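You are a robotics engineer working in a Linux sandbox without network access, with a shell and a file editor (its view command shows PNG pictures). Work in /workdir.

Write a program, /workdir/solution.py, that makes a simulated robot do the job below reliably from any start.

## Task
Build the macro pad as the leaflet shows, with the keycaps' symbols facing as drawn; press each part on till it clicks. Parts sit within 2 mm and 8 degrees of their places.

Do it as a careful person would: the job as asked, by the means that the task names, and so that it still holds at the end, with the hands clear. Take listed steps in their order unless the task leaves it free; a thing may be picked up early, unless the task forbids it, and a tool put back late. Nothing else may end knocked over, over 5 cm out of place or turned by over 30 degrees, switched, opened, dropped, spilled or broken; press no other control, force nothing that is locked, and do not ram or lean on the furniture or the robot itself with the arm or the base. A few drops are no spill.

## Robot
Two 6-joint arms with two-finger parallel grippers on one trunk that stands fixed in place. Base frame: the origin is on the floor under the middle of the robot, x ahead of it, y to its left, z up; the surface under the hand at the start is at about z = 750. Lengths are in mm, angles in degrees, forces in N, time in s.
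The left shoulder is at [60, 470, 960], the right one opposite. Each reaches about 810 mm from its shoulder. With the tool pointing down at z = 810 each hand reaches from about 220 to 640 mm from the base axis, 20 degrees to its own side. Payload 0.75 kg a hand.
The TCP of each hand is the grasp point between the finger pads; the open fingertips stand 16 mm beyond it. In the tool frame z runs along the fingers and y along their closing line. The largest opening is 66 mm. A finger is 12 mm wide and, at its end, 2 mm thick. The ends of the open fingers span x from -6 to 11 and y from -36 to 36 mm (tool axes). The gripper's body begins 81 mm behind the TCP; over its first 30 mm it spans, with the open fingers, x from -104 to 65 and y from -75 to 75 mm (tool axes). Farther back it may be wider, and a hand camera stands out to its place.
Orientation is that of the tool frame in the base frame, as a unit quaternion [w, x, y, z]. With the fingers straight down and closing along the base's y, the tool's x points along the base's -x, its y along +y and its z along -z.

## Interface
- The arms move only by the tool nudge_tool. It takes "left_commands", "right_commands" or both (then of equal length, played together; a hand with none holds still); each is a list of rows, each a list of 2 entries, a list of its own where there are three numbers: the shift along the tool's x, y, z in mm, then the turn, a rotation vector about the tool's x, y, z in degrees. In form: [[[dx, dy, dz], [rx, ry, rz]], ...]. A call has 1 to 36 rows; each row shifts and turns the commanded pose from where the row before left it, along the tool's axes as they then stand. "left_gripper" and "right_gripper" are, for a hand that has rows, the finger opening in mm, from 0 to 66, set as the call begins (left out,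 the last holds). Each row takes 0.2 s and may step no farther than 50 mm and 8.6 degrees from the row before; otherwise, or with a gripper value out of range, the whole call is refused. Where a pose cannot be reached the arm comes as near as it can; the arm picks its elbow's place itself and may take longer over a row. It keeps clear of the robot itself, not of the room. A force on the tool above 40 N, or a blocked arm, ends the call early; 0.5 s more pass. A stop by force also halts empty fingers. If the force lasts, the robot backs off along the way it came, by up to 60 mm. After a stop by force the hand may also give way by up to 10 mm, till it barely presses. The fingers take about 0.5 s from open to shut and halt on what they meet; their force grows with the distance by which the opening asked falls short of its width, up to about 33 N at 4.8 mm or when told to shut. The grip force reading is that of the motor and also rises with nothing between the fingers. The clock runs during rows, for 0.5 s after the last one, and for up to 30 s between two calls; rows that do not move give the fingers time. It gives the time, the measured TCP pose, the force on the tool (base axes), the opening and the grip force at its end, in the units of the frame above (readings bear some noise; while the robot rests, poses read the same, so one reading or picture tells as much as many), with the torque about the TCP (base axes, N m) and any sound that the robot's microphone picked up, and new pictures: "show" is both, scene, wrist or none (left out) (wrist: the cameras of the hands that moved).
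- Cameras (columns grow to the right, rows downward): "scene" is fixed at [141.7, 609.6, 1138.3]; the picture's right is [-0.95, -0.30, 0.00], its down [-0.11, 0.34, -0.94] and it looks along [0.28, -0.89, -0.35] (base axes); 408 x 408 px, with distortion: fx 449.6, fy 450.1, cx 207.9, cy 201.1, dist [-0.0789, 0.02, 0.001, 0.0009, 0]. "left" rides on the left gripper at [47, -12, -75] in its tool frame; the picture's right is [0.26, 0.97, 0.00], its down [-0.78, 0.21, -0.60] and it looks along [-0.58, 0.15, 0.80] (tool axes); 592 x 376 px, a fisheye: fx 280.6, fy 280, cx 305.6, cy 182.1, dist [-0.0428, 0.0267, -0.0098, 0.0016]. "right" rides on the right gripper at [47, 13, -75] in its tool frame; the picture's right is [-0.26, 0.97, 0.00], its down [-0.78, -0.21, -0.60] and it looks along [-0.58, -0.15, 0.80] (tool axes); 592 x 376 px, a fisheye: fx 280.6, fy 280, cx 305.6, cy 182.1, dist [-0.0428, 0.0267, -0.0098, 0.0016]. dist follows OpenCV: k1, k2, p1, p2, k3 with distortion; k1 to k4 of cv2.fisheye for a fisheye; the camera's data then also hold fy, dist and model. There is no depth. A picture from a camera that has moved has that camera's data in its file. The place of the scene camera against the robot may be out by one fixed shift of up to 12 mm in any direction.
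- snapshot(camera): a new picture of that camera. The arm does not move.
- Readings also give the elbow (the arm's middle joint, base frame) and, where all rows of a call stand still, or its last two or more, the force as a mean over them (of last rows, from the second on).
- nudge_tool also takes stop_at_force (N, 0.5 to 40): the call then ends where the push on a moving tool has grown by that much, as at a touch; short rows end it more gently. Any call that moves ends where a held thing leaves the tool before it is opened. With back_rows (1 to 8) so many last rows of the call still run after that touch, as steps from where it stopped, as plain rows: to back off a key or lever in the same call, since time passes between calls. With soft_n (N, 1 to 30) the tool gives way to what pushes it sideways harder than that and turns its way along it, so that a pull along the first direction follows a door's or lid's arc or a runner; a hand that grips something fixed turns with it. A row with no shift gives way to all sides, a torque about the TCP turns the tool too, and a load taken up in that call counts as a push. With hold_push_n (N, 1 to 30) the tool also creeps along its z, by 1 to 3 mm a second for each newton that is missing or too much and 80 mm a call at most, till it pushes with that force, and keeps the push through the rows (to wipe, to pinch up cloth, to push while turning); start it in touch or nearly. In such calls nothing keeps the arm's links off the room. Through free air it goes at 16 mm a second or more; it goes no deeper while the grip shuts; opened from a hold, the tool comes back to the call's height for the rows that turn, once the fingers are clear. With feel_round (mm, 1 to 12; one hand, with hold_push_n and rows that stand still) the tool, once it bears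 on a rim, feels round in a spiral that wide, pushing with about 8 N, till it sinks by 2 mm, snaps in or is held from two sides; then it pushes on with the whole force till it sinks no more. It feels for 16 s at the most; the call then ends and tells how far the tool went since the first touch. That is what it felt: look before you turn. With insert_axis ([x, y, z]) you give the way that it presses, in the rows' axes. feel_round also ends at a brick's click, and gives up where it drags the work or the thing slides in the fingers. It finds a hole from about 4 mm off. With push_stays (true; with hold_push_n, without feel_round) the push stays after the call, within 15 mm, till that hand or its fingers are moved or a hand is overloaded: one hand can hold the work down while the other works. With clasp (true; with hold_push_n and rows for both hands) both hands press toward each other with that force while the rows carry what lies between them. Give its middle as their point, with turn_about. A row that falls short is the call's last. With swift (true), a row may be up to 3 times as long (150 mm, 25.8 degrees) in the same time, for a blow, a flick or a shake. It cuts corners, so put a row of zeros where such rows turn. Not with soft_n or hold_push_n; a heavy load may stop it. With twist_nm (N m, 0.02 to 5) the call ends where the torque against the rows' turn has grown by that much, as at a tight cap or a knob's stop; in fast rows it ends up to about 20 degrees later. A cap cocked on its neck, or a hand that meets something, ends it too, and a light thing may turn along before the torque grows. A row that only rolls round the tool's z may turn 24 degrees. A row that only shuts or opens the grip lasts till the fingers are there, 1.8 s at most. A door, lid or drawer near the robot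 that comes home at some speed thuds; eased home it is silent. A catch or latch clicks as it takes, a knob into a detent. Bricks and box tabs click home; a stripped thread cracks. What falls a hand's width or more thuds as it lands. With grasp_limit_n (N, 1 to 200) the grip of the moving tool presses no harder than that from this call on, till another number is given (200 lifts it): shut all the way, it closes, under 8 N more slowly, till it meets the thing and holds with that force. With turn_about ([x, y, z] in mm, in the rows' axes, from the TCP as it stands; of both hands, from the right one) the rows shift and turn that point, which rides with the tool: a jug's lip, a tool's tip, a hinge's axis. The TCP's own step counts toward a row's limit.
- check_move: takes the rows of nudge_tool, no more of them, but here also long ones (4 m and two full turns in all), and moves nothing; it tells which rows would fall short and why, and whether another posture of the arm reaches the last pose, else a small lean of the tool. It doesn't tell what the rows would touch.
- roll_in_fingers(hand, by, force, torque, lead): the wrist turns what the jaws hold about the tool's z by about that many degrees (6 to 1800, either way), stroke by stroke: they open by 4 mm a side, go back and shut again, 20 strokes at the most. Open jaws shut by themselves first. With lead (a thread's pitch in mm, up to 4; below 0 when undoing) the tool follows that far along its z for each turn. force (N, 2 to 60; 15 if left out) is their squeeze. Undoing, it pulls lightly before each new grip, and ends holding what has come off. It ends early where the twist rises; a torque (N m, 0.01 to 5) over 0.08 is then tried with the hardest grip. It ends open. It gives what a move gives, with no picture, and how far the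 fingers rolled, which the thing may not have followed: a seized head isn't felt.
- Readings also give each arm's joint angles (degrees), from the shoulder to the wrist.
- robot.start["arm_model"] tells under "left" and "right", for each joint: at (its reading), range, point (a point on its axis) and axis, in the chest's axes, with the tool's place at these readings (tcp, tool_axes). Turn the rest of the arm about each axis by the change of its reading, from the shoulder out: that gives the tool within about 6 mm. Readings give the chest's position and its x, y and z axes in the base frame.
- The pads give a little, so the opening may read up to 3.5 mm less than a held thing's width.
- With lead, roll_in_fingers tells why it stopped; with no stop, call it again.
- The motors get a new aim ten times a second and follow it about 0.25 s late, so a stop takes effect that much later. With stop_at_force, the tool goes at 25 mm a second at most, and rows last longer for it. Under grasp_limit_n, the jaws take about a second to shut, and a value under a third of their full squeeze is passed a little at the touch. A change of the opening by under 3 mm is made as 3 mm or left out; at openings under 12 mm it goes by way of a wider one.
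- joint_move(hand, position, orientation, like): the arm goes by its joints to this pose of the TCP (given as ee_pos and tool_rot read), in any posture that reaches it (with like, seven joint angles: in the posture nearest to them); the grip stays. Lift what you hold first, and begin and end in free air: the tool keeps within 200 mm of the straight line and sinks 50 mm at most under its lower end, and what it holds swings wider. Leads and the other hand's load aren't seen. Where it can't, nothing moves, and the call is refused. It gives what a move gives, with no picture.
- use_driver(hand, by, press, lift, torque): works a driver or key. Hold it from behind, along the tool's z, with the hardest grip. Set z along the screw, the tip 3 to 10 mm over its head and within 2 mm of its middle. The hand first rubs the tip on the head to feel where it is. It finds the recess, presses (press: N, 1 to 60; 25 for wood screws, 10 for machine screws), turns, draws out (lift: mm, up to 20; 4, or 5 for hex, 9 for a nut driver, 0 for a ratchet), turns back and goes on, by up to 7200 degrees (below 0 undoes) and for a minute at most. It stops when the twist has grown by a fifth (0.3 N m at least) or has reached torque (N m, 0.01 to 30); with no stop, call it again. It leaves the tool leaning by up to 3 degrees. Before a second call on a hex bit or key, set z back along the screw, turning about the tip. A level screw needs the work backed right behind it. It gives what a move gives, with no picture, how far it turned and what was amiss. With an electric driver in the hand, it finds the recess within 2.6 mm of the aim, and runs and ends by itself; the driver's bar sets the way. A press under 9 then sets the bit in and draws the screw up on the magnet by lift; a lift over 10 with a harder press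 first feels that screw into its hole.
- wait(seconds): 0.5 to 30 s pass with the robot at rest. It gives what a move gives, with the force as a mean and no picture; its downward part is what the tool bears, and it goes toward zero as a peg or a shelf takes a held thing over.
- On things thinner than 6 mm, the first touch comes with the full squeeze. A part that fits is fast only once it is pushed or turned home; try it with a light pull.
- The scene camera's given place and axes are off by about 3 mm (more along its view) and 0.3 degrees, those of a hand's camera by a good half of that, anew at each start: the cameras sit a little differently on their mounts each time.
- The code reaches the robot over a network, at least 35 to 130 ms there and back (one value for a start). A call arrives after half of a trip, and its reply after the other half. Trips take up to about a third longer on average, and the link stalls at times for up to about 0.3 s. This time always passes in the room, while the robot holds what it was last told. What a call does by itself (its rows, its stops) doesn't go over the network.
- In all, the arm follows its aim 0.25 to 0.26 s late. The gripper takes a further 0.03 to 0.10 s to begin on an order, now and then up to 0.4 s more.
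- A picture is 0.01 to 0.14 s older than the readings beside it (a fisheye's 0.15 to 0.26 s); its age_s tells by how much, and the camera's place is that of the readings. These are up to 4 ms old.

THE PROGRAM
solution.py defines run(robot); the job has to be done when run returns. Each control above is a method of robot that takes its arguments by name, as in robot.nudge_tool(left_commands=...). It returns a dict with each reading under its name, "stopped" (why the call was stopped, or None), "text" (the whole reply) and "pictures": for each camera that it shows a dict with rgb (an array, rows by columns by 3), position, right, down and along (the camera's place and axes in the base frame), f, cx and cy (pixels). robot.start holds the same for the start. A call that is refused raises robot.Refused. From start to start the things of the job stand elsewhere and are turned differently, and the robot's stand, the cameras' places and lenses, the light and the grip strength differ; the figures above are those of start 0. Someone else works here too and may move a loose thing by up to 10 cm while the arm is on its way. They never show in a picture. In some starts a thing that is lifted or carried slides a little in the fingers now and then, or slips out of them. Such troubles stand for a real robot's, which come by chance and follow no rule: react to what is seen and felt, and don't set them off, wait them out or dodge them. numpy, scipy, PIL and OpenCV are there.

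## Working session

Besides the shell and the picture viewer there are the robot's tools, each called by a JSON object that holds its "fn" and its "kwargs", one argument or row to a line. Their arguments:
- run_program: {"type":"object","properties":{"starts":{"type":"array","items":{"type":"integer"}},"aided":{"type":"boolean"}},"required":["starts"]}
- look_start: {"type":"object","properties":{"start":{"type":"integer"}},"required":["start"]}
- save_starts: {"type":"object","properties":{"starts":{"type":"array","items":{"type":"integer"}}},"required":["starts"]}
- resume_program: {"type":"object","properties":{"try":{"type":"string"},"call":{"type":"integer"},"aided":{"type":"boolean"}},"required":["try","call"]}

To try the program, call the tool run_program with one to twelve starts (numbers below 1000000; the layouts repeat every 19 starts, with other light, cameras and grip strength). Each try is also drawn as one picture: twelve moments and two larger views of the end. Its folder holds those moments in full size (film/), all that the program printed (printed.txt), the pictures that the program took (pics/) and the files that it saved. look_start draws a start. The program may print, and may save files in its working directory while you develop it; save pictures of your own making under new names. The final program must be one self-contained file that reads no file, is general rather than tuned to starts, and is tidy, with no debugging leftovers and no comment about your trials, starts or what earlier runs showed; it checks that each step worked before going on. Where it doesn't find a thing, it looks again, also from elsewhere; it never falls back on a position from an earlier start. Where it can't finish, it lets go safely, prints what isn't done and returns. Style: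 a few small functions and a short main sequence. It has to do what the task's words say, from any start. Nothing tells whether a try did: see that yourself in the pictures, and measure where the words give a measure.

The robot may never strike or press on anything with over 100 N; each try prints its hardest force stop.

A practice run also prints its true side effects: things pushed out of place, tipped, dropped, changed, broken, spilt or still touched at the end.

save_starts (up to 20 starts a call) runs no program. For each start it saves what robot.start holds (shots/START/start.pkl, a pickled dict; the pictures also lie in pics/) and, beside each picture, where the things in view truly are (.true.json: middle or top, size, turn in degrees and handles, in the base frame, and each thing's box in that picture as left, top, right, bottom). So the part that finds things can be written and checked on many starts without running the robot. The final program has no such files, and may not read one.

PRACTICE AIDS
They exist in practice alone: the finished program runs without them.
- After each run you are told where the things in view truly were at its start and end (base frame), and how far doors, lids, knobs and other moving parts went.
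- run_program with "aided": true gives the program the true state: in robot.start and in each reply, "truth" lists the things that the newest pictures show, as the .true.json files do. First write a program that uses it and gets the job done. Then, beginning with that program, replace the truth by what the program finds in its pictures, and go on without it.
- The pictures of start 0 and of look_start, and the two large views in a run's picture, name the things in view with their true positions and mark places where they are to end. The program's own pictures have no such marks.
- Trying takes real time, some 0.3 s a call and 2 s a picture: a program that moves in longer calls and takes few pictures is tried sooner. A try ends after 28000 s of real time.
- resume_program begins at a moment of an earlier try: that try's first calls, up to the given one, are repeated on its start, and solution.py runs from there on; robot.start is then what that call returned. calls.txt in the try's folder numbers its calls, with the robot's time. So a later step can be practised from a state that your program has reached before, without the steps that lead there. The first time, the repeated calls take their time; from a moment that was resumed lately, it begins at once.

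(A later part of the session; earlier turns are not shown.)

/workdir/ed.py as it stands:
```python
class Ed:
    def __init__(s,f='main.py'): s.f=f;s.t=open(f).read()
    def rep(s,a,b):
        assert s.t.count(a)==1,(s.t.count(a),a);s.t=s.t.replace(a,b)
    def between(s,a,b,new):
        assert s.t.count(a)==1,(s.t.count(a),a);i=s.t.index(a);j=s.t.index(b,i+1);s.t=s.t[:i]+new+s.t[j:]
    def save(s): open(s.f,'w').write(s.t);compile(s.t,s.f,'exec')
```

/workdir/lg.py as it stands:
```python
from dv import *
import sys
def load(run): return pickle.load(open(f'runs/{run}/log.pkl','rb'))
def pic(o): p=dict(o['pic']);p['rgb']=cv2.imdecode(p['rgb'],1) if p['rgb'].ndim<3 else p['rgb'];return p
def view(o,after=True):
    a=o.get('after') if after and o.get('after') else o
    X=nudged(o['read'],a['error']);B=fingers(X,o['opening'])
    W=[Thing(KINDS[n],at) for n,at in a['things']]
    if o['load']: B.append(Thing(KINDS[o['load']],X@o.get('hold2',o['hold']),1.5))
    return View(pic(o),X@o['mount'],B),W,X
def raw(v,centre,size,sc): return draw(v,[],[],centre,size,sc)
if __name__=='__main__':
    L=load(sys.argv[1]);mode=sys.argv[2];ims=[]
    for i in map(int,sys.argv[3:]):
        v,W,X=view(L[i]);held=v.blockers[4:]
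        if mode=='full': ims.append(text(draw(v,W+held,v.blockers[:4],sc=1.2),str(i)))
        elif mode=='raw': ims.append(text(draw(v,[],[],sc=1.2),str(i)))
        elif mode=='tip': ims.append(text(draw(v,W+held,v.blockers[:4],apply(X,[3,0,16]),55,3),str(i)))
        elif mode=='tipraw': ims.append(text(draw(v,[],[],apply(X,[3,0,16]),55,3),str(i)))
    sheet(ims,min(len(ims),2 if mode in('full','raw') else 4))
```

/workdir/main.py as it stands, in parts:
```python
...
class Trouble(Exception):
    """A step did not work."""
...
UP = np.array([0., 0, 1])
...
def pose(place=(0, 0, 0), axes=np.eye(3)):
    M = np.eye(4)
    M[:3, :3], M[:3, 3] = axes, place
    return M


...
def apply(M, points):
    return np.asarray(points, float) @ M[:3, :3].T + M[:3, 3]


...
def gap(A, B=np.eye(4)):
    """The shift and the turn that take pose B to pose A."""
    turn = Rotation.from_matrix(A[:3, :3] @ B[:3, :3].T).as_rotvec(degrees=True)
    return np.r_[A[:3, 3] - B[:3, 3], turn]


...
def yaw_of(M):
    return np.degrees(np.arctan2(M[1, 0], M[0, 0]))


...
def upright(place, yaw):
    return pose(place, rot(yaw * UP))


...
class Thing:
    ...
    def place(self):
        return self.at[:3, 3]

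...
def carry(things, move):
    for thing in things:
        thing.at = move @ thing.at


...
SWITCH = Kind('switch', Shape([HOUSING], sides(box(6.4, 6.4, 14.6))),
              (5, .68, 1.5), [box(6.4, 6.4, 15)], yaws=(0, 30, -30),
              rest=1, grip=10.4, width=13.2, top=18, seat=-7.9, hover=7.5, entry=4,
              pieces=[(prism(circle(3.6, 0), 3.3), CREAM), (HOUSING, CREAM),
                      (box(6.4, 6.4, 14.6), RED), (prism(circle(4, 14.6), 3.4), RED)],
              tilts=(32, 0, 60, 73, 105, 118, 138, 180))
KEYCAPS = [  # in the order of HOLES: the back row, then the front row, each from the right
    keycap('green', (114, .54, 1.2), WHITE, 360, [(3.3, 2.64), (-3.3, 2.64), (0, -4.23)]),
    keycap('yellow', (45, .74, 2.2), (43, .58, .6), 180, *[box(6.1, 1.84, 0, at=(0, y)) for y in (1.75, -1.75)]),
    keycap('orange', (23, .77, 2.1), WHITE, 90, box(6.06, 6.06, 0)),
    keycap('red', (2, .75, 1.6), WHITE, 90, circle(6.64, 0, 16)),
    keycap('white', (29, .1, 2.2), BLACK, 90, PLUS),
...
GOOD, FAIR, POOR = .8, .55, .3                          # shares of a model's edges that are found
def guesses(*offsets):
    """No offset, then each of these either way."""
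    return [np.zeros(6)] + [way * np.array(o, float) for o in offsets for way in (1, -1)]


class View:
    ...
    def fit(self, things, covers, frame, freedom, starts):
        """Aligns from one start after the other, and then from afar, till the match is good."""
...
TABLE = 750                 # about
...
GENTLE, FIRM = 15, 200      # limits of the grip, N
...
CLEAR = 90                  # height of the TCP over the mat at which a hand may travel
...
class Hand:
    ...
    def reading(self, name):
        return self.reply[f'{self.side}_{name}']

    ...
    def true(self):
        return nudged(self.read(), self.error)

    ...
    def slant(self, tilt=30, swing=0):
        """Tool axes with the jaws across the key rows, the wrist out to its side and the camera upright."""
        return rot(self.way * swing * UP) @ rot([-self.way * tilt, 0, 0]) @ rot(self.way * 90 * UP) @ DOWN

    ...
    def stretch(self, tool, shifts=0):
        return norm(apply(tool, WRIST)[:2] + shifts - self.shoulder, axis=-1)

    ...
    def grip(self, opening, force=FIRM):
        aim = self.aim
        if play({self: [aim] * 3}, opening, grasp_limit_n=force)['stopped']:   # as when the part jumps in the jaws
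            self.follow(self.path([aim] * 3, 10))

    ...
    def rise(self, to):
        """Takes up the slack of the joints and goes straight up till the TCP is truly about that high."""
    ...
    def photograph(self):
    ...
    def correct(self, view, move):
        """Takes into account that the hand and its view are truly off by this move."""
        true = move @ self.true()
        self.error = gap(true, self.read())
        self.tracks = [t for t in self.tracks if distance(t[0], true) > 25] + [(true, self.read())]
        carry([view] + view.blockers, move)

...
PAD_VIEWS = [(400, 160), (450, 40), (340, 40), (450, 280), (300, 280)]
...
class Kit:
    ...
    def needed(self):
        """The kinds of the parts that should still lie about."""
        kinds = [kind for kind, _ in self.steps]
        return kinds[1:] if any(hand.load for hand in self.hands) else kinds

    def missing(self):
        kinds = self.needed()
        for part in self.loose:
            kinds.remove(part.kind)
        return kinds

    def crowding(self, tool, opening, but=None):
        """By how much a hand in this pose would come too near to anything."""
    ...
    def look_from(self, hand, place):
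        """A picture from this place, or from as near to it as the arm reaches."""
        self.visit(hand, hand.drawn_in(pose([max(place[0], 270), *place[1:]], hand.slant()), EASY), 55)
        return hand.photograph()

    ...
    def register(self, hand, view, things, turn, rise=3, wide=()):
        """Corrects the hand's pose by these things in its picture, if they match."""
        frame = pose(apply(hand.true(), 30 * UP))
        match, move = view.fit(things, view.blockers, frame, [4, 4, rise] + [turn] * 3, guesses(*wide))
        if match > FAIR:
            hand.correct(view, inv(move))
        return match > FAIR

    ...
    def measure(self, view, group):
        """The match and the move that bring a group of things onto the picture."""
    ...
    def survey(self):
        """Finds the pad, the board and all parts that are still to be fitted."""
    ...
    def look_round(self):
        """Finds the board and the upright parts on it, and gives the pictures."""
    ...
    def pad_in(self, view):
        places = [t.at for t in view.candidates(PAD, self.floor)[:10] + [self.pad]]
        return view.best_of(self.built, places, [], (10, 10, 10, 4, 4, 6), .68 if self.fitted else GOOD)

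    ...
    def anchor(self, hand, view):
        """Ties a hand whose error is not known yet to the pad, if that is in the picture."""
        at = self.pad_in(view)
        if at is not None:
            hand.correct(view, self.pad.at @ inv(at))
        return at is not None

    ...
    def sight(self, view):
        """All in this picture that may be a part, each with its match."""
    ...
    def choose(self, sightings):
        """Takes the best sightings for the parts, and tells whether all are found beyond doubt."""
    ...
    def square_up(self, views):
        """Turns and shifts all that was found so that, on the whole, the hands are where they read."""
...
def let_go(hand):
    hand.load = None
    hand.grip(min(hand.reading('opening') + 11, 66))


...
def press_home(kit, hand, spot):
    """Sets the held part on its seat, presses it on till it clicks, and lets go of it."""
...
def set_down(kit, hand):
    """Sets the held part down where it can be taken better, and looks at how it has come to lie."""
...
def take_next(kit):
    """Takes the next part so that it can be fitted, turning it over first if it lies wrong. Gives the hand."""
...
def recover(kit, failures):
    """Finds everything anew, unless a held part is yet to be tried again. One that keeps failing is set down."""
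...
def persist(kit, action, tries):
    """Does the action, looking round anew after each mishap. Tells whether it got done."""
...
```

```bash
cd /workdir; grep -h "=====\|SLID" runs/039_start{58,70}/dev.txt | cut -c1-200; for s in 57 60 59 63 73 58 70; do echo $s; grep -h "VARIANT\|PUSH\|ENGAGED\|TOP\|Trouble" runs/039_start$s/dev.txt | cut -c1-130; done
```

```text
SLIDE [-70.  10.   0.]
SLID [-71.8   11.76  -0.  ]
===== 0 display [373.6  -5.8 766.6] tilt 0 yaw -1 c61 FIT right tilt 30 stretch 475 roll -112 at [373. -12. 780.] open 27 cost 88 crowd 0
===== 1 small knob [388.  123.3 763.1] tilt 0 yaw -4 c113 FIT right tilt 32 stretch 575 roll 143 at [383. 119. 774.] open 30 cost 86 crowd 0
===== 2 large knob [389.1 178.1 763.1] tilt 0 yaw -4 c157 FIT left tilt 32 stretch 346 roll 79 at [387. 184. 774.] open 40 cost 45 crowd 0
SLIDE [ 67.8  -11.76   0.  ]
SLID [-2.24 -0.81 -0.  ]
SLIDE [-70.  60.   0.]
SLID [-70.91  60.49   0.  ]
===== 0 display [374.4 -12.1 770.5] tilt 0 yaw 1 c45 FIT right tilt 30 stretch 473 roll -109 at [374. -18. 784.] open 27 cost 93 crowd 0
===== 1 small knob [385.2 117.8 767.1] tilt 0 yaw 0 c93 FIT right tilt 32 stretch 567 roll 144 at [380. 113. 778.] open 30 cost 61 crowd 0
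===== 2 large knob [385.  172.8 767.1] tilt 0 yaw 1 c157 FIT left tilt 32 stretch 344 roll 80 at [383. 179. 778.] open 40 cost 45 crowd 0
SLIDE [ 66.91 -60.49  -0.  ]
SLID [-4.95 -0.12 -0.  ]
57
  VARIANT 0
  PUSH c52 display feel [-0.9  1.1 -0.7  1.5  1.6  1.5] [-2.8, -3.5, 0.9] 15.8 dt 10.0 clicked True
  VARIANT 1
  PUSH c83 small knob feel [-0.7  0.7  0.7  2.2  2.3  0.1] [0.0, -0.7, 0.6] 19.0 dt 6.5 clicked True
  VARIANT 0
  PUSH c134 large knob feel [-0.3  0.5 -0.6  1.8 -0.7  0.4] [1.8, 6.6, 8.8] 29.0 dt 18.2 clicked False
  ENGAGED True [0.89, 0.92, 0.86] [-0.2 -0.4  0.2  0.5 -0.2  0.2] tip [0.3 2.6 4.7]
  TOP c160 33 [1.1 0.3 2.5] [-0.1, -2.1, 14.0] clicked False
  TOP c161 23 [1.2 0.  1.5] [1.7, -2.7, 19.9] clicked True
60
  VARIANT 1
  PUSH c129 display feel [-0.8  0.6 -1.1  3.1  3.1  1. ] [-0.5, -2.0, 3.0] 15.8 dt 5.4 clicked True
  VARIANT 1
  PUSH c158 small knob feel [ 0.3 -0.5  0.7  2.5 -0.6 -2.9] [1.8, 0.7, -1.4] 18.5 dt 6.9 clicked True
  VARIANT 0
  PUSH c202 large knob feel [ 0.1  0.1 -2.5  3.1 -1.2  2.8] [-1.2, -0.5, 2.3] 29.0 dt 6.2 clicked False
  ENGAGED True [0.96, 0.96, 0.85] [-0.   0.1 -0.3  0.1  0.2 -0.3] tip [0.4 2.2 6.2]
  TOP c224 35 [0.7 0.3 2. ] [0.3, -0.9, 6.2] clicked False
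  TOP c225 31 [1.  0.5 1.5] [0.3, -2.1, 15.1] clicked False
  TOP c226 22 [1.2 0.6 0.4] [-2.3, -3.4, 20.0] clicked True
59
  VARIANT 0
  PUSH c101 display feel [-1.3  0.4 -0.6  2.2  1.7  0.2] [4.3, 2.6, 4.2] 16.1 dt 10.0 clicked True
  VARIANT 0
  PUSH c150 small knob feel [-1.8 -1.6  0.6  1.4  1.   0.6] [1.7, 0.1, 2.4] 19.2 dt 12.4 clicked True
  VARIANT 1
  PUSH c178 large knob feel [ 0.8 -0.4  3.  -1.5 -1.3 -1.7] [-2.6, 3.1, 2.3] 28.6 dt 5.5 clicked True
63
  VARIANT 1
  PUSH c87 display feel [2.8 1.5 3.8 2.4 4.7 3.2] [-8.5, -6.3, 13.9] 15.9 dt 17.9 clicked False
  ENGAGED False [0.93, 0.98, 0.92] [2.8 1.2 4.7 1.7 4.9 2.8] tip [ 0.6  1.  11.1]
Trouble: the display did not click
  VARIANT 1
  PUSH c105 display feel [-0.8  1.  -0.3  2.5  0.3 -1.3] [-4.7, -2.3, -0.5] 15.9 dt 10.3 clicked True
  VARIANT 1
  PUSH c179 small knob feel [ 0.7  0.9 -0.4  3.2 -0.1  1. ] [0.3, 0.6, -1.0] 18.5 dt 4.5 clicked True
  VARIANT 1
  PUSH c240 large knob feel [-0.3  0.6 -1.8  0.5 -0.2 -1.9] [-0.4, 0.3, 0.5] 29.0 dt 6.8 clicked True
73
  VARIANT 1
  PUSH c129 display feel [-2.9  2.6 -0.5 -2.1  0.3  0.3] [-4.4, 4.0, 2.2] 15.9 dt 10.8 clicked True
  VARIANT 0
  PUSH c179 small knob feel [ 0.5 -2.4 -1.6 -1.5 -1.6  0.6] [1.6, -1.6, 0.9] 17.8 dt 10.0 clicked True
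  VARIANT 1
  PUSH c222 large knob feel [-3.3  2.   0.1 -1.3 -2.  -3.2] [-0.6, 2.0, 4.2] 28.4 dt 10.8 clicked True
58
  VARIANT 0
  PUSH c110 display feel [-1.   1.4 -0.4  2.4  2.2 -0.5] [-3.9, -3.2, 1.9] 15.8 dt 7.8 clicked True
  VARIANT 0
  PUSH c153 small knob feel [-1.7 -0.  -0.8  2.2 -2.6 -1.4] [2.0, 1.1, 1.4] 18.9 dt 10.7 clicked True
  VARIANT 0
  PUSH c197 large knob feel [ 0.6 -1.4 -2.8 -3.4  1.3 -0.3] [0.4, 0.2, 1.7] 27.3 dt 13.6 clicked True
70
  VARIANT 0
  PUSH c90 display feel [ 0.8 -0.4 -0.1  1.3 -2.9 -0.9] [-0.8, -0.1, 1.6] 15.9 dt 4.7 clicked True
  VARIANT 1
  PUSH c153 small knob feel [ 1.   0.4 -2.1  2.4 -1.8 -0.9] [-0.6, -0.5, 1.9] 19.0 dt 7.0 clicked True
  VARIANT 1
  PUSH c226 large knob feel [-0.  -1.   2.2 -2.1 -1.8 -1.1] [-4.7, 5.2, 1.8] 28.5 dt 10.6 clicked True
```

```bash
cd /workdir && cut -c1-230 runs/039_start75/dev.txt | grep -v "sight#\|mount" | head -70
```

```text
SURVEY [('pad', 344, -40, -1), ('board', 324, -39, -1), ('red key', 333, -251, -3), ('purple ', 334, -201, -2), ('switch', 326, 141, -3), ('switch', 386, 105, -2), ('switch', 385, 70, -1), ('small k', 261, 111, -5), ('switch', 325
===== 0 display [246.5 -18.2 767.9] tilt 0 yaw -1 c39 FIT right tilt 30 stretch 392 roll -110 at [246. -24. 781.] open 27 cost 37 crowd 0
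  look#17 c41 t=79 [0.78, 0.69] err [ 1.4  4.3  3.5  2.4  1.4 -6.7] display [246.3 -18.3 756.6] -1.0 tip [ 1.4  1.6 77.1]
  look#18 c43 t=82 [0.78, 0.69] err [ 3.6  2.5  3.6  2.2  1.3 -6.9] display [246.2 -18.4 756.6] -1.1 tip [ 5.3  2.6 29.4]
     settle 20 [-0.12  0.34 -0.34] lag [-0.5  4.8 -6.8]
  look#19 c64 t=99 [0.79, 0.69] err [ 3.9  2.9  1.4  1.9  0.1 -7.3] display [246.2 -18.5 756.6] -1.9 tip [ 0.7  1.1 10.4]
     settle 21 [0.03 0.4  0.22] lag [ 1.   4.2 -5.2]
  look#20 c86 t=117 [0.81, 0.72] err [ 4.   3.1  1.4  1.7  0.  -7.4] display [246.2 -18.5 756.6] -1.8 tip [0.5 0.7 9.9]
  GRIP right 16.1 13.3 moved [0.3 0.6 0.6] tip [ 0.68  1.31 10.51] key switch [325.0, 71.0, 768.0] yaw -90.0 tilt 0
  VARIANT 1
  look#21 c90 t=124 [0.27, 0.44] err [ 1.7 -8.8  5.   2.5  1.4 -6.4] pad [343.8 -39.8 774.4] -0.6 tip 
Trouble: the pad is not where it was
RECOVER 1 c90
  SQUEEZE 16.1 13.8
  VARIANT 1
  look#22 c93 t=127 [0.27, 0.4] err [ 1.7 -8.8  5.   2.5  1.4 -6.4] pad [343.8 -39.8 774.4] -0.6 tip 
Trouble: the pad is not where it was
RECOVER 2 c93
  SQUEEZE 16.1 13.6
Trouble: a move was stopped (stopped in row 7 (right hand): the held thing left the tool; the commanded pose is now the measured one)
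RECOVER 3 c117
  SQUEEZE 0.0 0.0
HUNT display
  orient#50 c157 [0.86] err [-1.5  2.1 -3.2  0.5 -2.6 -3.8] roll 105 113.9
  INSPECT#50 c157 t=253 [0.86] [210.  75. 766.] score 0.0 display [203.3  90.3 761.5] tilt 180 yaw 179 | key switch [325.0, 105.0, 768.0] yaw -90.0 tilt 0
  orient#51 c160 [0.9] err [ 1.2 -3.1  0.8  1.7  0.6 -6.8] roll -68 76.3
  INSPECT#51 c160 t=260 [0.9] [ 345. -242.  766.] score -0.01 display [ 340.3 -251.4  764.2] tilt 93 yaw 175 | red keycap [337.0, -251.0, 764.0] yaw -90.0 tilt 0
  orient#52 c163 [0.87] err [-0.5  0.6 -2.8  1.3 -2.  -3.7] roll 84 91.5
  INSPECT#52 c163 t=265 [0.87] [358. 174. 768.] score 0.01 display [371.6 192.5 764.2] tilt 94 yaw 101 | key switch [385.0, 175.0, 768.0] yaw -90.0 tilt 0
  orient#53 c166 [0.87] err [ 1.4  0.6  3.   2.1  1.  -7.1] roll -88 98.8
  INSPECT#53 c166 t=272 [0.87] [ 209. -127.  766.] score 0.0 display [ 203.9 -107.2  764.3] tilt 97 yaw 170 | blue keycap [277.0, -153.0, 764.0] yaw -90.0 tilt 0
  orient#54 c168 [0.97] err [ 1.3  2.6  4.5  2.8  1.7 -6.6] roll -117 120.9
  INSPECT#54 c168 t=275 [0.97] [212. -17. 766.] score 0.0 display [198.5   0.4 753.5] tilt 179 yaw 179 | key switch [325.0, 70.0, 768.0] yaw -90.0 tilt 0
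SURVEY [('pad', 343, -41, -1), ('board', 323, -40, -1), ('red key', 333, -251, -1), ('green k', 393, -252, 0), ('switch', 385, 69, 0), ('yellow ', 273, -202, -1), ('purple ', 334, -202, 0), ('white k', 334, -153, -1), ('blue ke', 
Trouble: the display was not found
RECOVER 4 c168
HUNT display
  orient#72 c208 [0.88] err [ 1.5 -2.3  1.5  1.3  0.4 -6.9] roll -68 76.9
  INSPECT#72 c208 t=364 [0.88] [ 343. -243.  766.] score -0.04 display [ 337.9 -255.7  764.1] tilt 92 yaw 171 | red keycap [337.0, -251.0, 764.0] yaw -90.0 tilt 0
  orient#73 c211 [0.89] err [-0.3  0.7 -2.7  1.2 -2.3 -3.6] roll 83 91.0
  INSPECT#73 c211 t=370 [0.89] [357. 174. 768.] score 0.05 display [370.4 189.9 764.2] tilt 89 yaw -81 | key switch [385.0, 175.0, 768.0] yaw -90.0 tilt 0
  orient#74 c214 [0.97] err [ 2.  -0.8  3.   2.2  1.  -6.8] roll -93 96.9
  INSPECT#74 c214 t=376 [0.97] [ 381. -121.  764.] score 0.23 display [ 381.2 -119.2  764.2] tilt 88 yaw -76 | orange keycap [397.0, -153.0, 764.0] yaw -90.0 tilt 0
  orient#75 c216 [0.97] err [ 1.8  2.1  4.1  2.6  1.5 -6.8] roll -111 114.9
  INSPECT#75 c216 t=379 [0.97] [279. -42. 768.] score -0.09 display [281.6 -57.5 782. ] tilt 93 yaw -178 | blue keycap [277.0, -153.0, 764.0] yaw -90.0 tilt 0
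  orient#76 c218 [0.97] err [ 2.  -0.2  3.   2.2  1.1 -7. ] roll -93 98.5
  INSPECT#76 c218 t=382 [0.97] [ 320. -121.  764.] score 0.17 display [ 336.3 -120.4  782. ] tilt 90 yaw -150 | white keycap [337.0, -153.0, 764.0] yaw -90.0 tilt 0
SURVEY [('pad', 343, -40, -1), ('board', 323, -40, -1), ('red key', 333, -252, -2), ('switch', 385, 104, -1), ('purple ', 333, -202, -1), ('switch', 325, 105, -1), ('switch', 386, 140, -1), ('yellow ', 273, -202, -1), ('blue ke', 
Trouble: the display was not found
Not fitted: 3
cpu 79
```

```bash
cd /workdir && grep "sight#" runs/039_start75/dev.txt | cut -c1-150 | head -50; python lg.py 039_start75 full 20 21 23 24
```

```text
  sight#1 c5 right [] board True seen 9 missing before 19 [  1.9 -17.5   5.7   2.4   1.4  -0.6]
  sight#2 c7 right [0.95] board True seen 7 missing before 14 [  9.9 -22.4   4.    2.5   0.9  -0.8]
  sight#4 c12 left [] board True seen 9 missing before 13 [-13.9 -19.1  -1.5   0.4  -2.4   2.7]
  sight#5 c14 left [0.87] board True seen 8 missing before 7 [-25.  -23.5  -1.3   1.   -2.5   2.4]
  sight#6 c16 left [0.88] board True seen 12 missing before 4 [-26.6 -16.3  -1.4   1.2  -2.3   2.5]
  sight#7 c19 right [0.92] board True seen 14 missing before 3 [ 15.1 -16.3   3.2   2.4   0.4  -0.7]
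  sight#8 c21 right [0.91] board True seen 8 missing before 1 [ 15.7 -22.2   3.8   2.1   0.5  -0.9]
  sight#9 c23 right [0.97] board True seen 4 missing before 1 [ -2.3 -21.7   5.9   2.6   1.7  -0.5]
  sight#10 c25 right [0.55] board True seen 10 missing before 1 [ -0.2 -18.9   6.5   2.4   1.5  -0.3]
  sight#11 c27 right [0.85] board True seen 9 missing before 0 [  6.1 -18.1   5.1   2.5   1.   -0.6]
  sight#12 c30 left [0.71] board True seen 13 missing before 0 [-32.2 -16.5  -1.1   1.3  -2.2   2.5]
  sight#13 c32 left [0.87] board True seen 13 missing before 0 [-30.8 -21.5  -1.5   1.1  -2.3   2.4]
  sight#14 c34 left [0.81] board True seen 6 missing before 0 [-13.3 -23.2  -1.8   0.5  -2.6   2.6]
  sight#15 c36 left [0.88] board True seen 8 missing before 0 [-16.9 -11.4  -2.5   0.8  -2.3   2.8]
  sight#16 c38 left [0.83] board True seen 12 missing before 0 [-22.1 -19.1  -1.7   0.8  -2.4   2.6]
  sight#24 c98 right [] board True seen 0 missing before 18 [ 3.  -9.9  4.6  2.9  1.4 -6.9]
  sight#25 c100 right [0.96] board True seen 2 missing before 18 [ 1.1 -9.4  2.7  2.4  0.7 -7.2]
  sight#26 c102 right [0.89] board True seen 2 missing before 16 [  1.6 -12.3   2.3   2.6   0.7  -7. ]
  sight#27 c105 left [] board True seen 8 missing before 15 [  1.6 -10.2  -3.    0.4  -2.   -3.9]
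  sight#28 c107 left [0.91] board True seen 6 missing before 7 [ 3.  -9.3 -2.6  0.9 -2.4 -4. ]
  sight#29 c109 left [0.91] board True seen 7 missing before 5 [  2.8 -11.9  -2.6   1.2  -2.2  -4. ]
  sight#30 c112 right [0.95] board True seen 5 missing before 5 [  1.2 -12.4   1.5   2.1   0.3  -7. ]
  sight#31 c114 right [0.96] board True seen 4 missing before 3 [ 0.8 -9.4  2.   1.8  0.3 -7.2]
  sight#32 c116 right [0.97] board True seen 0 missing before 2 [ 2.  -7.3  4.4  2.7  1.6 -6.9]
  sight#34 c122 right [] board True seen 6 missing before 19 [ 4.1 -9.3  4.5  2.9  1.5 -7.4]
  sight#35 c124 right [0.94] board True seen 5 missing before 13 [ 1.7 -8.3  2.8  2.3  0.8 -7.8]
  sight#36 c126 right [0.81] board True seen 9 missing before 12 [  1.8 -12.3   2.6   2.4   0.6  -7.6]
  sight#37 c129 left [] board True seen 8 missing before 11 [ 3.7 -9.5 -3.2  0.3 -2.  -4.4]
  sight#38 c131 left [0.89] board True seen 5 missing before 3 [ 6.2 -9.  -2.3  1.1 -2.1 -4.6]
  sight#39 c133 left [0.91] board True seen 9 missing before 1 [  5.7 -11.9  -2.8   1.3  -2.1  -4.5]
  sight#40 c136 right [0.9] board True seen 8 missing before 1 [  0.9 -12.7   1.2   2.1   0.3  -7.6]
  sight#41 c138 right [0.9] board True seen 5 missing before 1 [-0.2 -8.7  1.7  1.9  0.2 -7.9]
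  sight#42 c140 right [0.97] board True seen 5 missing before 1 [ 3.6 -6.4  4.8  2.9  1.7 -7.5]
  sight#43 c142 right [0.94] board True seen 6 missing before 1 [  3.7 -11.9   3.8   2.8   1.3  -7.3]
  sight#44 c144 right [0.92] board True seen 8 missing before 1 [ 2.6 -9.6  3.4  2.5  0.9 -7.7]
  sight#45 c147 left [0.73] board True seen 9 missing before 1 [  7.  -10.7  -2.3   1.3  -2.1  -4.4]
  sight#46 c149 left [0.83] board True seen 9 missing before 1 [ 8.  -8.8 -2.   1.3 -1.9 -4.7]
  sight#47 c151 left [0.9] board True seen 3 missing before 1 [ 2.3 -8.4 -2.4  0.4 -2.5 -4.5]
  sight#48 c153 left [0.88] board True seen 6 missing before 1 [  2.7 -13.4  -3.5   1.   -2.3  -4.2]
  sight#49 c155 left [0.92] board True seen 5 missing before 1 [ 4.5 -9.9 -2.9  0.9 -2.3 -4.4]
  sight#56 c172 right [] board True seen 8 missing before 19 [ 1.4  2.9  4.2  2.8  1.4 -7. ]
  sight#57 c174 right [0.92] board True seen 5 missing before 13 [-0.4  3.3  2.7  2.3  0.8 -7.4]
  sight#58 c176 right [0.82] board True seen 10 missing before 12 [ 0.1  0.   2.3  2.7  0.6 -7.2]
  sight#59 c179 left [] board True seen 10 missing before 11 [ 0.1  2.7 -3.2  0.5 -2.1 -4. ]
  sight#60 c181 left [0.92] board True seen 6 missing before 3 [ 2.   3.5 -2.8  1.  -2.1 -4.2]
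  sight#61 c183 left [0.91] board True seen 9 missing before 1 [ 1.4  1.1 -2.9  1.3 -2.2 -4. ]
  sight#62 c186 right [0.88] board True seen 8 missing before 1 [-0.6 -0.2  1.2  2.3  0.3 -7.1]
  sight#63 c188 right [0.9] board True seen 5 missing before 1 [-1.6  2.9  1.6  1.9  0.2 -7.5]
  sight#64 c190 right [0.98] board True seen 5 missing before 1 [ 0.7  5.1  4.5  2.7  1.6 -7.2]
  sight#65 c192 right [0.94] board True seen 6 missing before 1 [ 1.3  1.1  3.8  2.7  1.2 -6.8]
```

View /workdir/v/m.png

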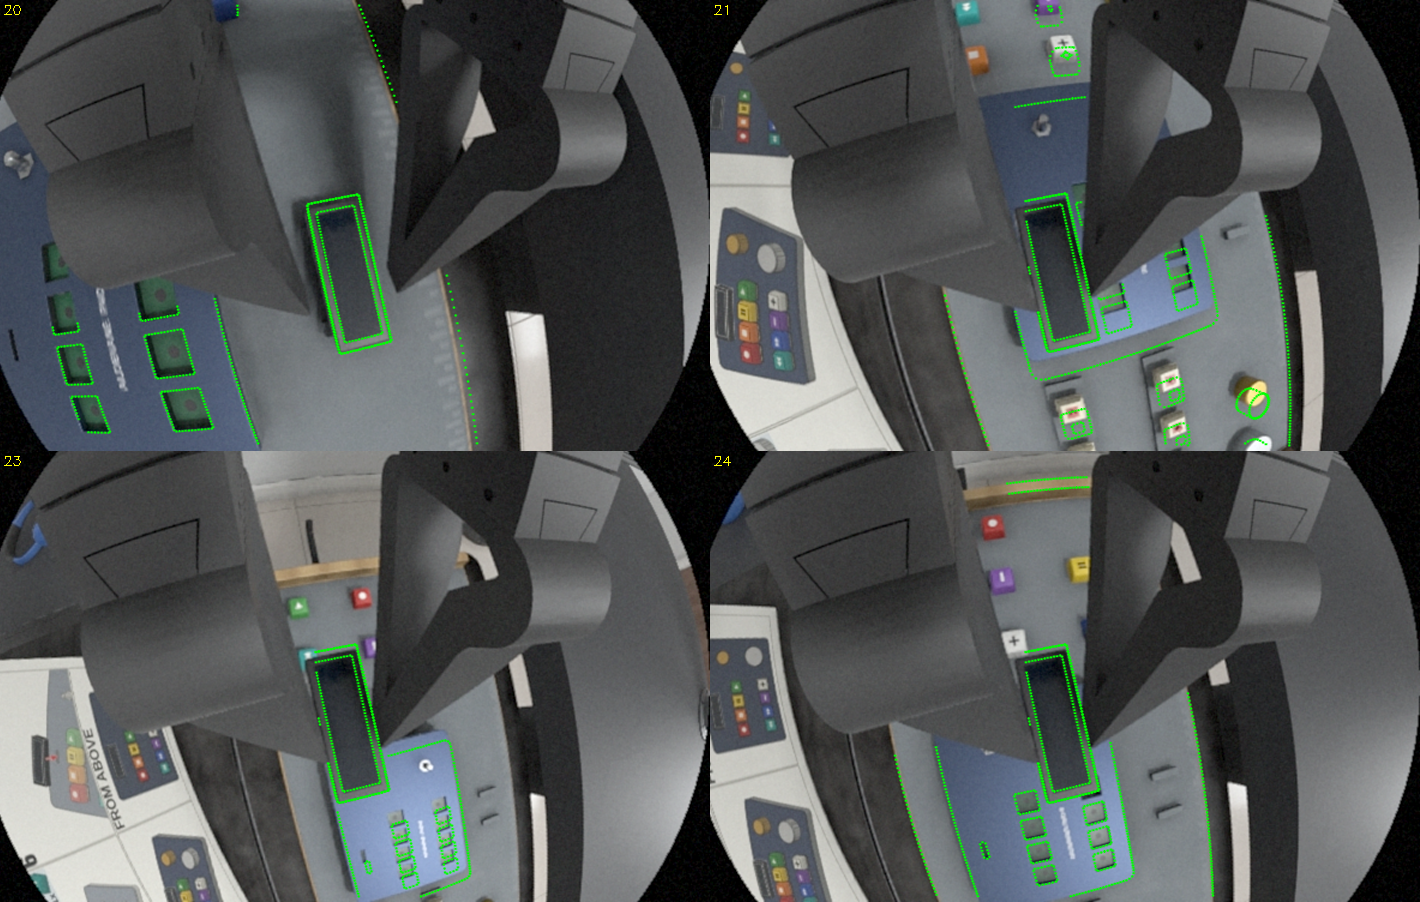

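View /workdir/runs/039_start75/film.png

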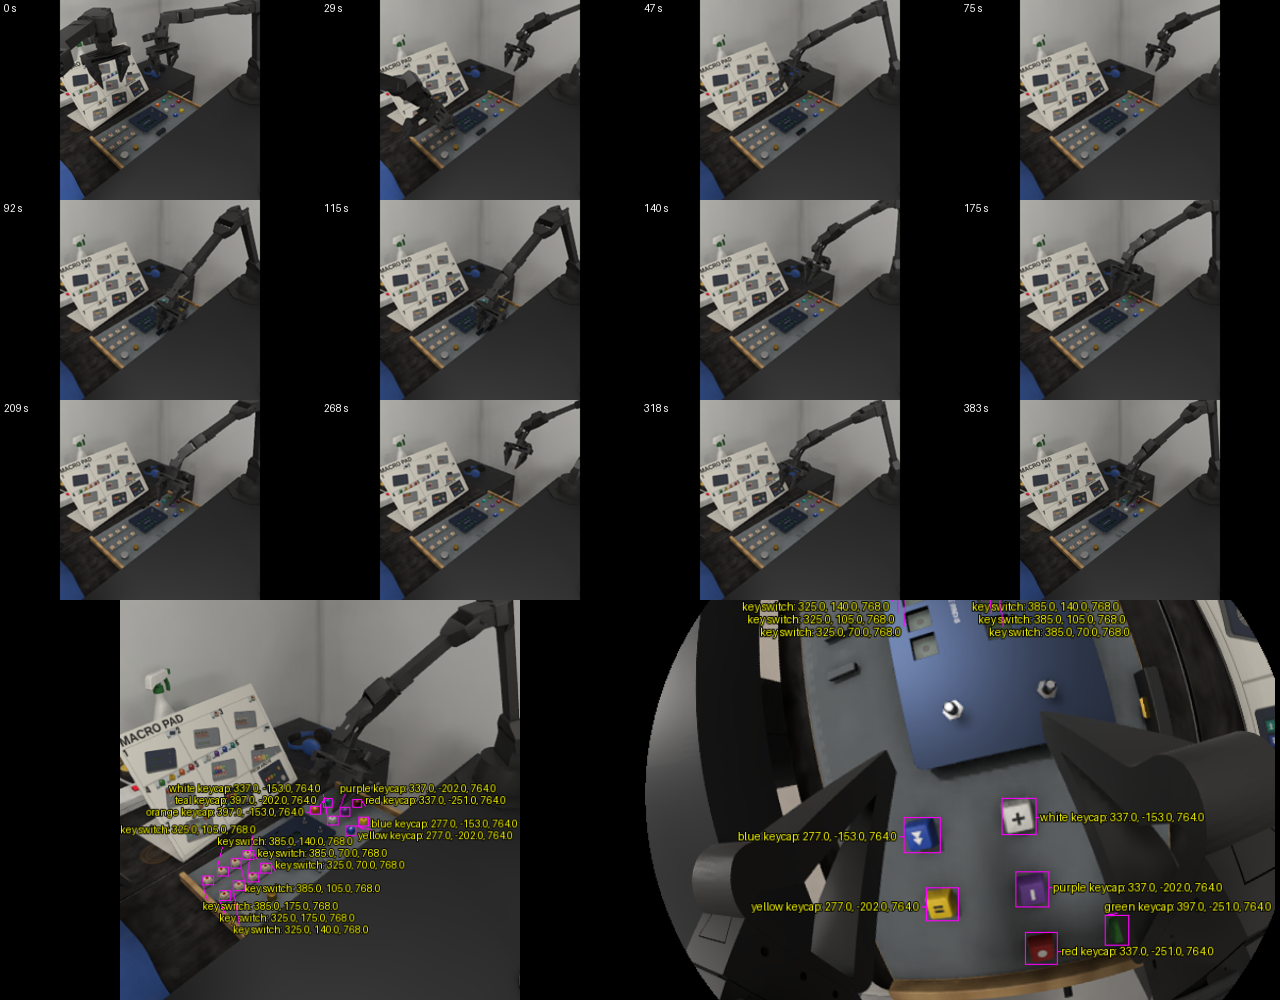

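```bash
cd /workdir && cat > e1.py <<'E'
from ed import Ed
e=Ed()
e.between("    def register(self, hand, view","    def measure(self",'''    def register(self, hand, view, things, turn, rise=3, wide=False):
        """Corrects the hand's pose by these things in its picture, if they match. After a long way
        the hand may be farther off, so the search can be made wide."""
        frame = pose(apply(hand.true(), 30 * UP))
        offsets = np.kron([[6], [11]], np.eye(6)[:2]) if wide else []
        match, move = view.fit(things, view.blockers, frame, [4, 4, rise] + [turn] * 3, guesses(*offsets))
        if match > FAIR:
            hand.correct(view, inv(move))
        return match > FAIR

    def orient(self, hand):
        """A picture by which a hand in a new posture finds where it truly is."""
        view = hand.photograph()
        self.register(hand, view, self.built + self.loose, 1.5, wide=True)
        return view

''')
e.rep("""            self.register(hand, view, self.built + self.loose, .6, 1 if first is self.pad or high else .01)
""","""            self.register(hand, view, self.built + self.loose, .6, 1 if first is self.pad or high else .01, high)
""")
e.rep("""        views = self.look_round()
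        self.square_up(views)
""","""        views = self.look_round()
""")
e.rep("""                    if self.anchor(hand, view) if first else self.register(hand, view, self.things, 1.5):
                        views.append(view)
                        sightings += self.sight(view)
                        sure = self.choose(sightings)
""","""                    if self.anchor(hand, view) if first else self.register(hand, view, self.things, 1.5, wide=True):
                        views.append(view)
                        sightings += self.sight(view)
                        sure = self.choose(sightings)
                        self.square_up(views, [part for _, part in sightings])
""")
e.rep("""    def square_up(self, views):""","""    def square_up(self, views, parts):""")
e.rep("""        carry(self.things + views + [b for view in views for b in view.blockers], move)
        for hand in self.hands:
            hand.tracks = [(move @ true, read) for true, read in hand.tracks]
            hand.error = gap(*hand.tracks[-1])
""","""        carry({*self.things, *parts, *views, *(b for view in views for b in view.blockers)}, move)
        for hand in self.hands:
            hand.tracks = [(move @ true, read) for true, read in hand.tracks]
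            hand.error = gap(*hand.tracks[-1]) if hand.tracks else hand.error
""")
e.between("    def find_pad(self):","    def anchor(",'''    def spot_pad(self, view):
        """Takes the pad to be where this picture shows it, if it does."""
        at = self.pad_in(view)
        if at is not None:
            carry(self.built, upright([*at[:2, 3], self.pad.place[2]], yaw_of(at)) @ inv(self.pad.at))
        return at is not None

    def find_pad(self):
        for (x, y), hand in itertools.product(PAD_VIEWS, self.hands):
            if self.spot_pad(self.look_from(hand, [x, y * hand.way, TABLE + 215])):
                return
        raise Trouble('the pad was not found')

''')
e.rep("/ (1 if kind in KEYCAPS else 2)","/ (2 if kind is SWITCH else 1)")
e.between("def recover(kit, failures):","def persist(",'''def recover(kit, failures):
    """Finds everything anew, unless a part is still held. If that lies wrong or keeps failing, it is set down."""
    for hand in kit.hands:
        if hand.load:
            hand.grip(0, GENTLE)
            if hand.reading('opening') < 7:
                hand.load = None
        elif hand.reading('finger_force') > 4:
            let_go(hand)
        hand.rise(kit.floor + CLEAR - 10)
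    hand = kit.holder
    if not hand:
        return kit.survey()
    if failures % 2 == 0:
        kit.spot_pad(kit.orient(hand))
    if failures % 3 == 0 or hand.lean is None:
        set_down(kit, hand)


''')
e.rep("""    hand = next((hand for hand in kit.hands if hand.load), None) or take_next(kit)
    press_home(kit, hand, kit.steps[0][1])
""","""    press_home(kit, kit.holder or take_next(kit), kit.steps[0][1])
""")
e.rep("""    def seat(self, kind, spot):""","""    @property
    def holder(self):
        return next((hand for hand in self.hands if hand.load), None)

    def seat(self, kind, spot):""")
e.between("    def needed(self):","    def crowding(",'''    def missing(self):
        """The kinds of the parts that are still to be fitted and have not been found."""
        kinds = [kind for kind, _ in self.steps]
        for part in self.loose:
            kinds.remove(part.kind)
        return kinds

''')
e.rep("for kind in dict.fromkeys(self.needed() if self.board else ()):","for kind in dict(self.steps if self.board else ()):")
e.rep("h.stretch(pose(place, h.slant())) + 1000 * bool(h.load))","h.stretch(pose(place, h.slant())))")
e.save()
E
python e1.py; grep -n "needed\|\.load" main.py | cut -c1-150
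```

```text
433:    def best_of(self, group, places, covers, freedom, needed):
435:        best = needed, None
564:        self.load, self.hold = None, None   # the part that it holds, and its pose in the tool frame
737:            raise Trouble(f'the {self.load.kind.name} has slipped out')
739:        if not play({self: [self.aim] * 3}, hold_push_n=self.load.kind.push, feel_round=3, insert_axis=down)['stopped']:
757:        if self.mount_match < .9 and not self.load and self.reading('opening') > 20:
761:        if self.load:
762:            blockers.append(Thing(self.load.kind, tool @ self.hold, 1.5))
786:        kind, tool = self.load.kind, self.true()
855:        return next((hand for hand in self.hands if hand.load), None)
884:        hand.travel(tool, self.floor, None if hand.load else opening)
1289:            hand.load, hand.lean, hand.clicked = part, grasp.lean, False
1309:    kind = hand.load.kind
1324:    return apply(inv(kit.seat(hand.load.kind, spot)) @ hand.true() @ hand.hold, 2 * UP) - 2 * UP
1330:    view, kind = kit.look(hand, kit.built), hand.load.kind
1344:    hand.load = None
1353:    kind, height = hand.load.kind, max(off_seat(kit, hand, spot)[2], 1)
1366:    kind = hand.load.kind
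1377:    if hand.load:
1395:    kind, options = hand.load.kind, []
1415:    kind, tools = hand.load.kind, resting_tools(kit, hand)
1455:        if hand.load:
1458:                hand.load = None
1491:        if hand.load:
```

```bash
cd /workdir && cat main.py dev.py > solution.py && python -c "import solution"
```

```text
(no output)
```

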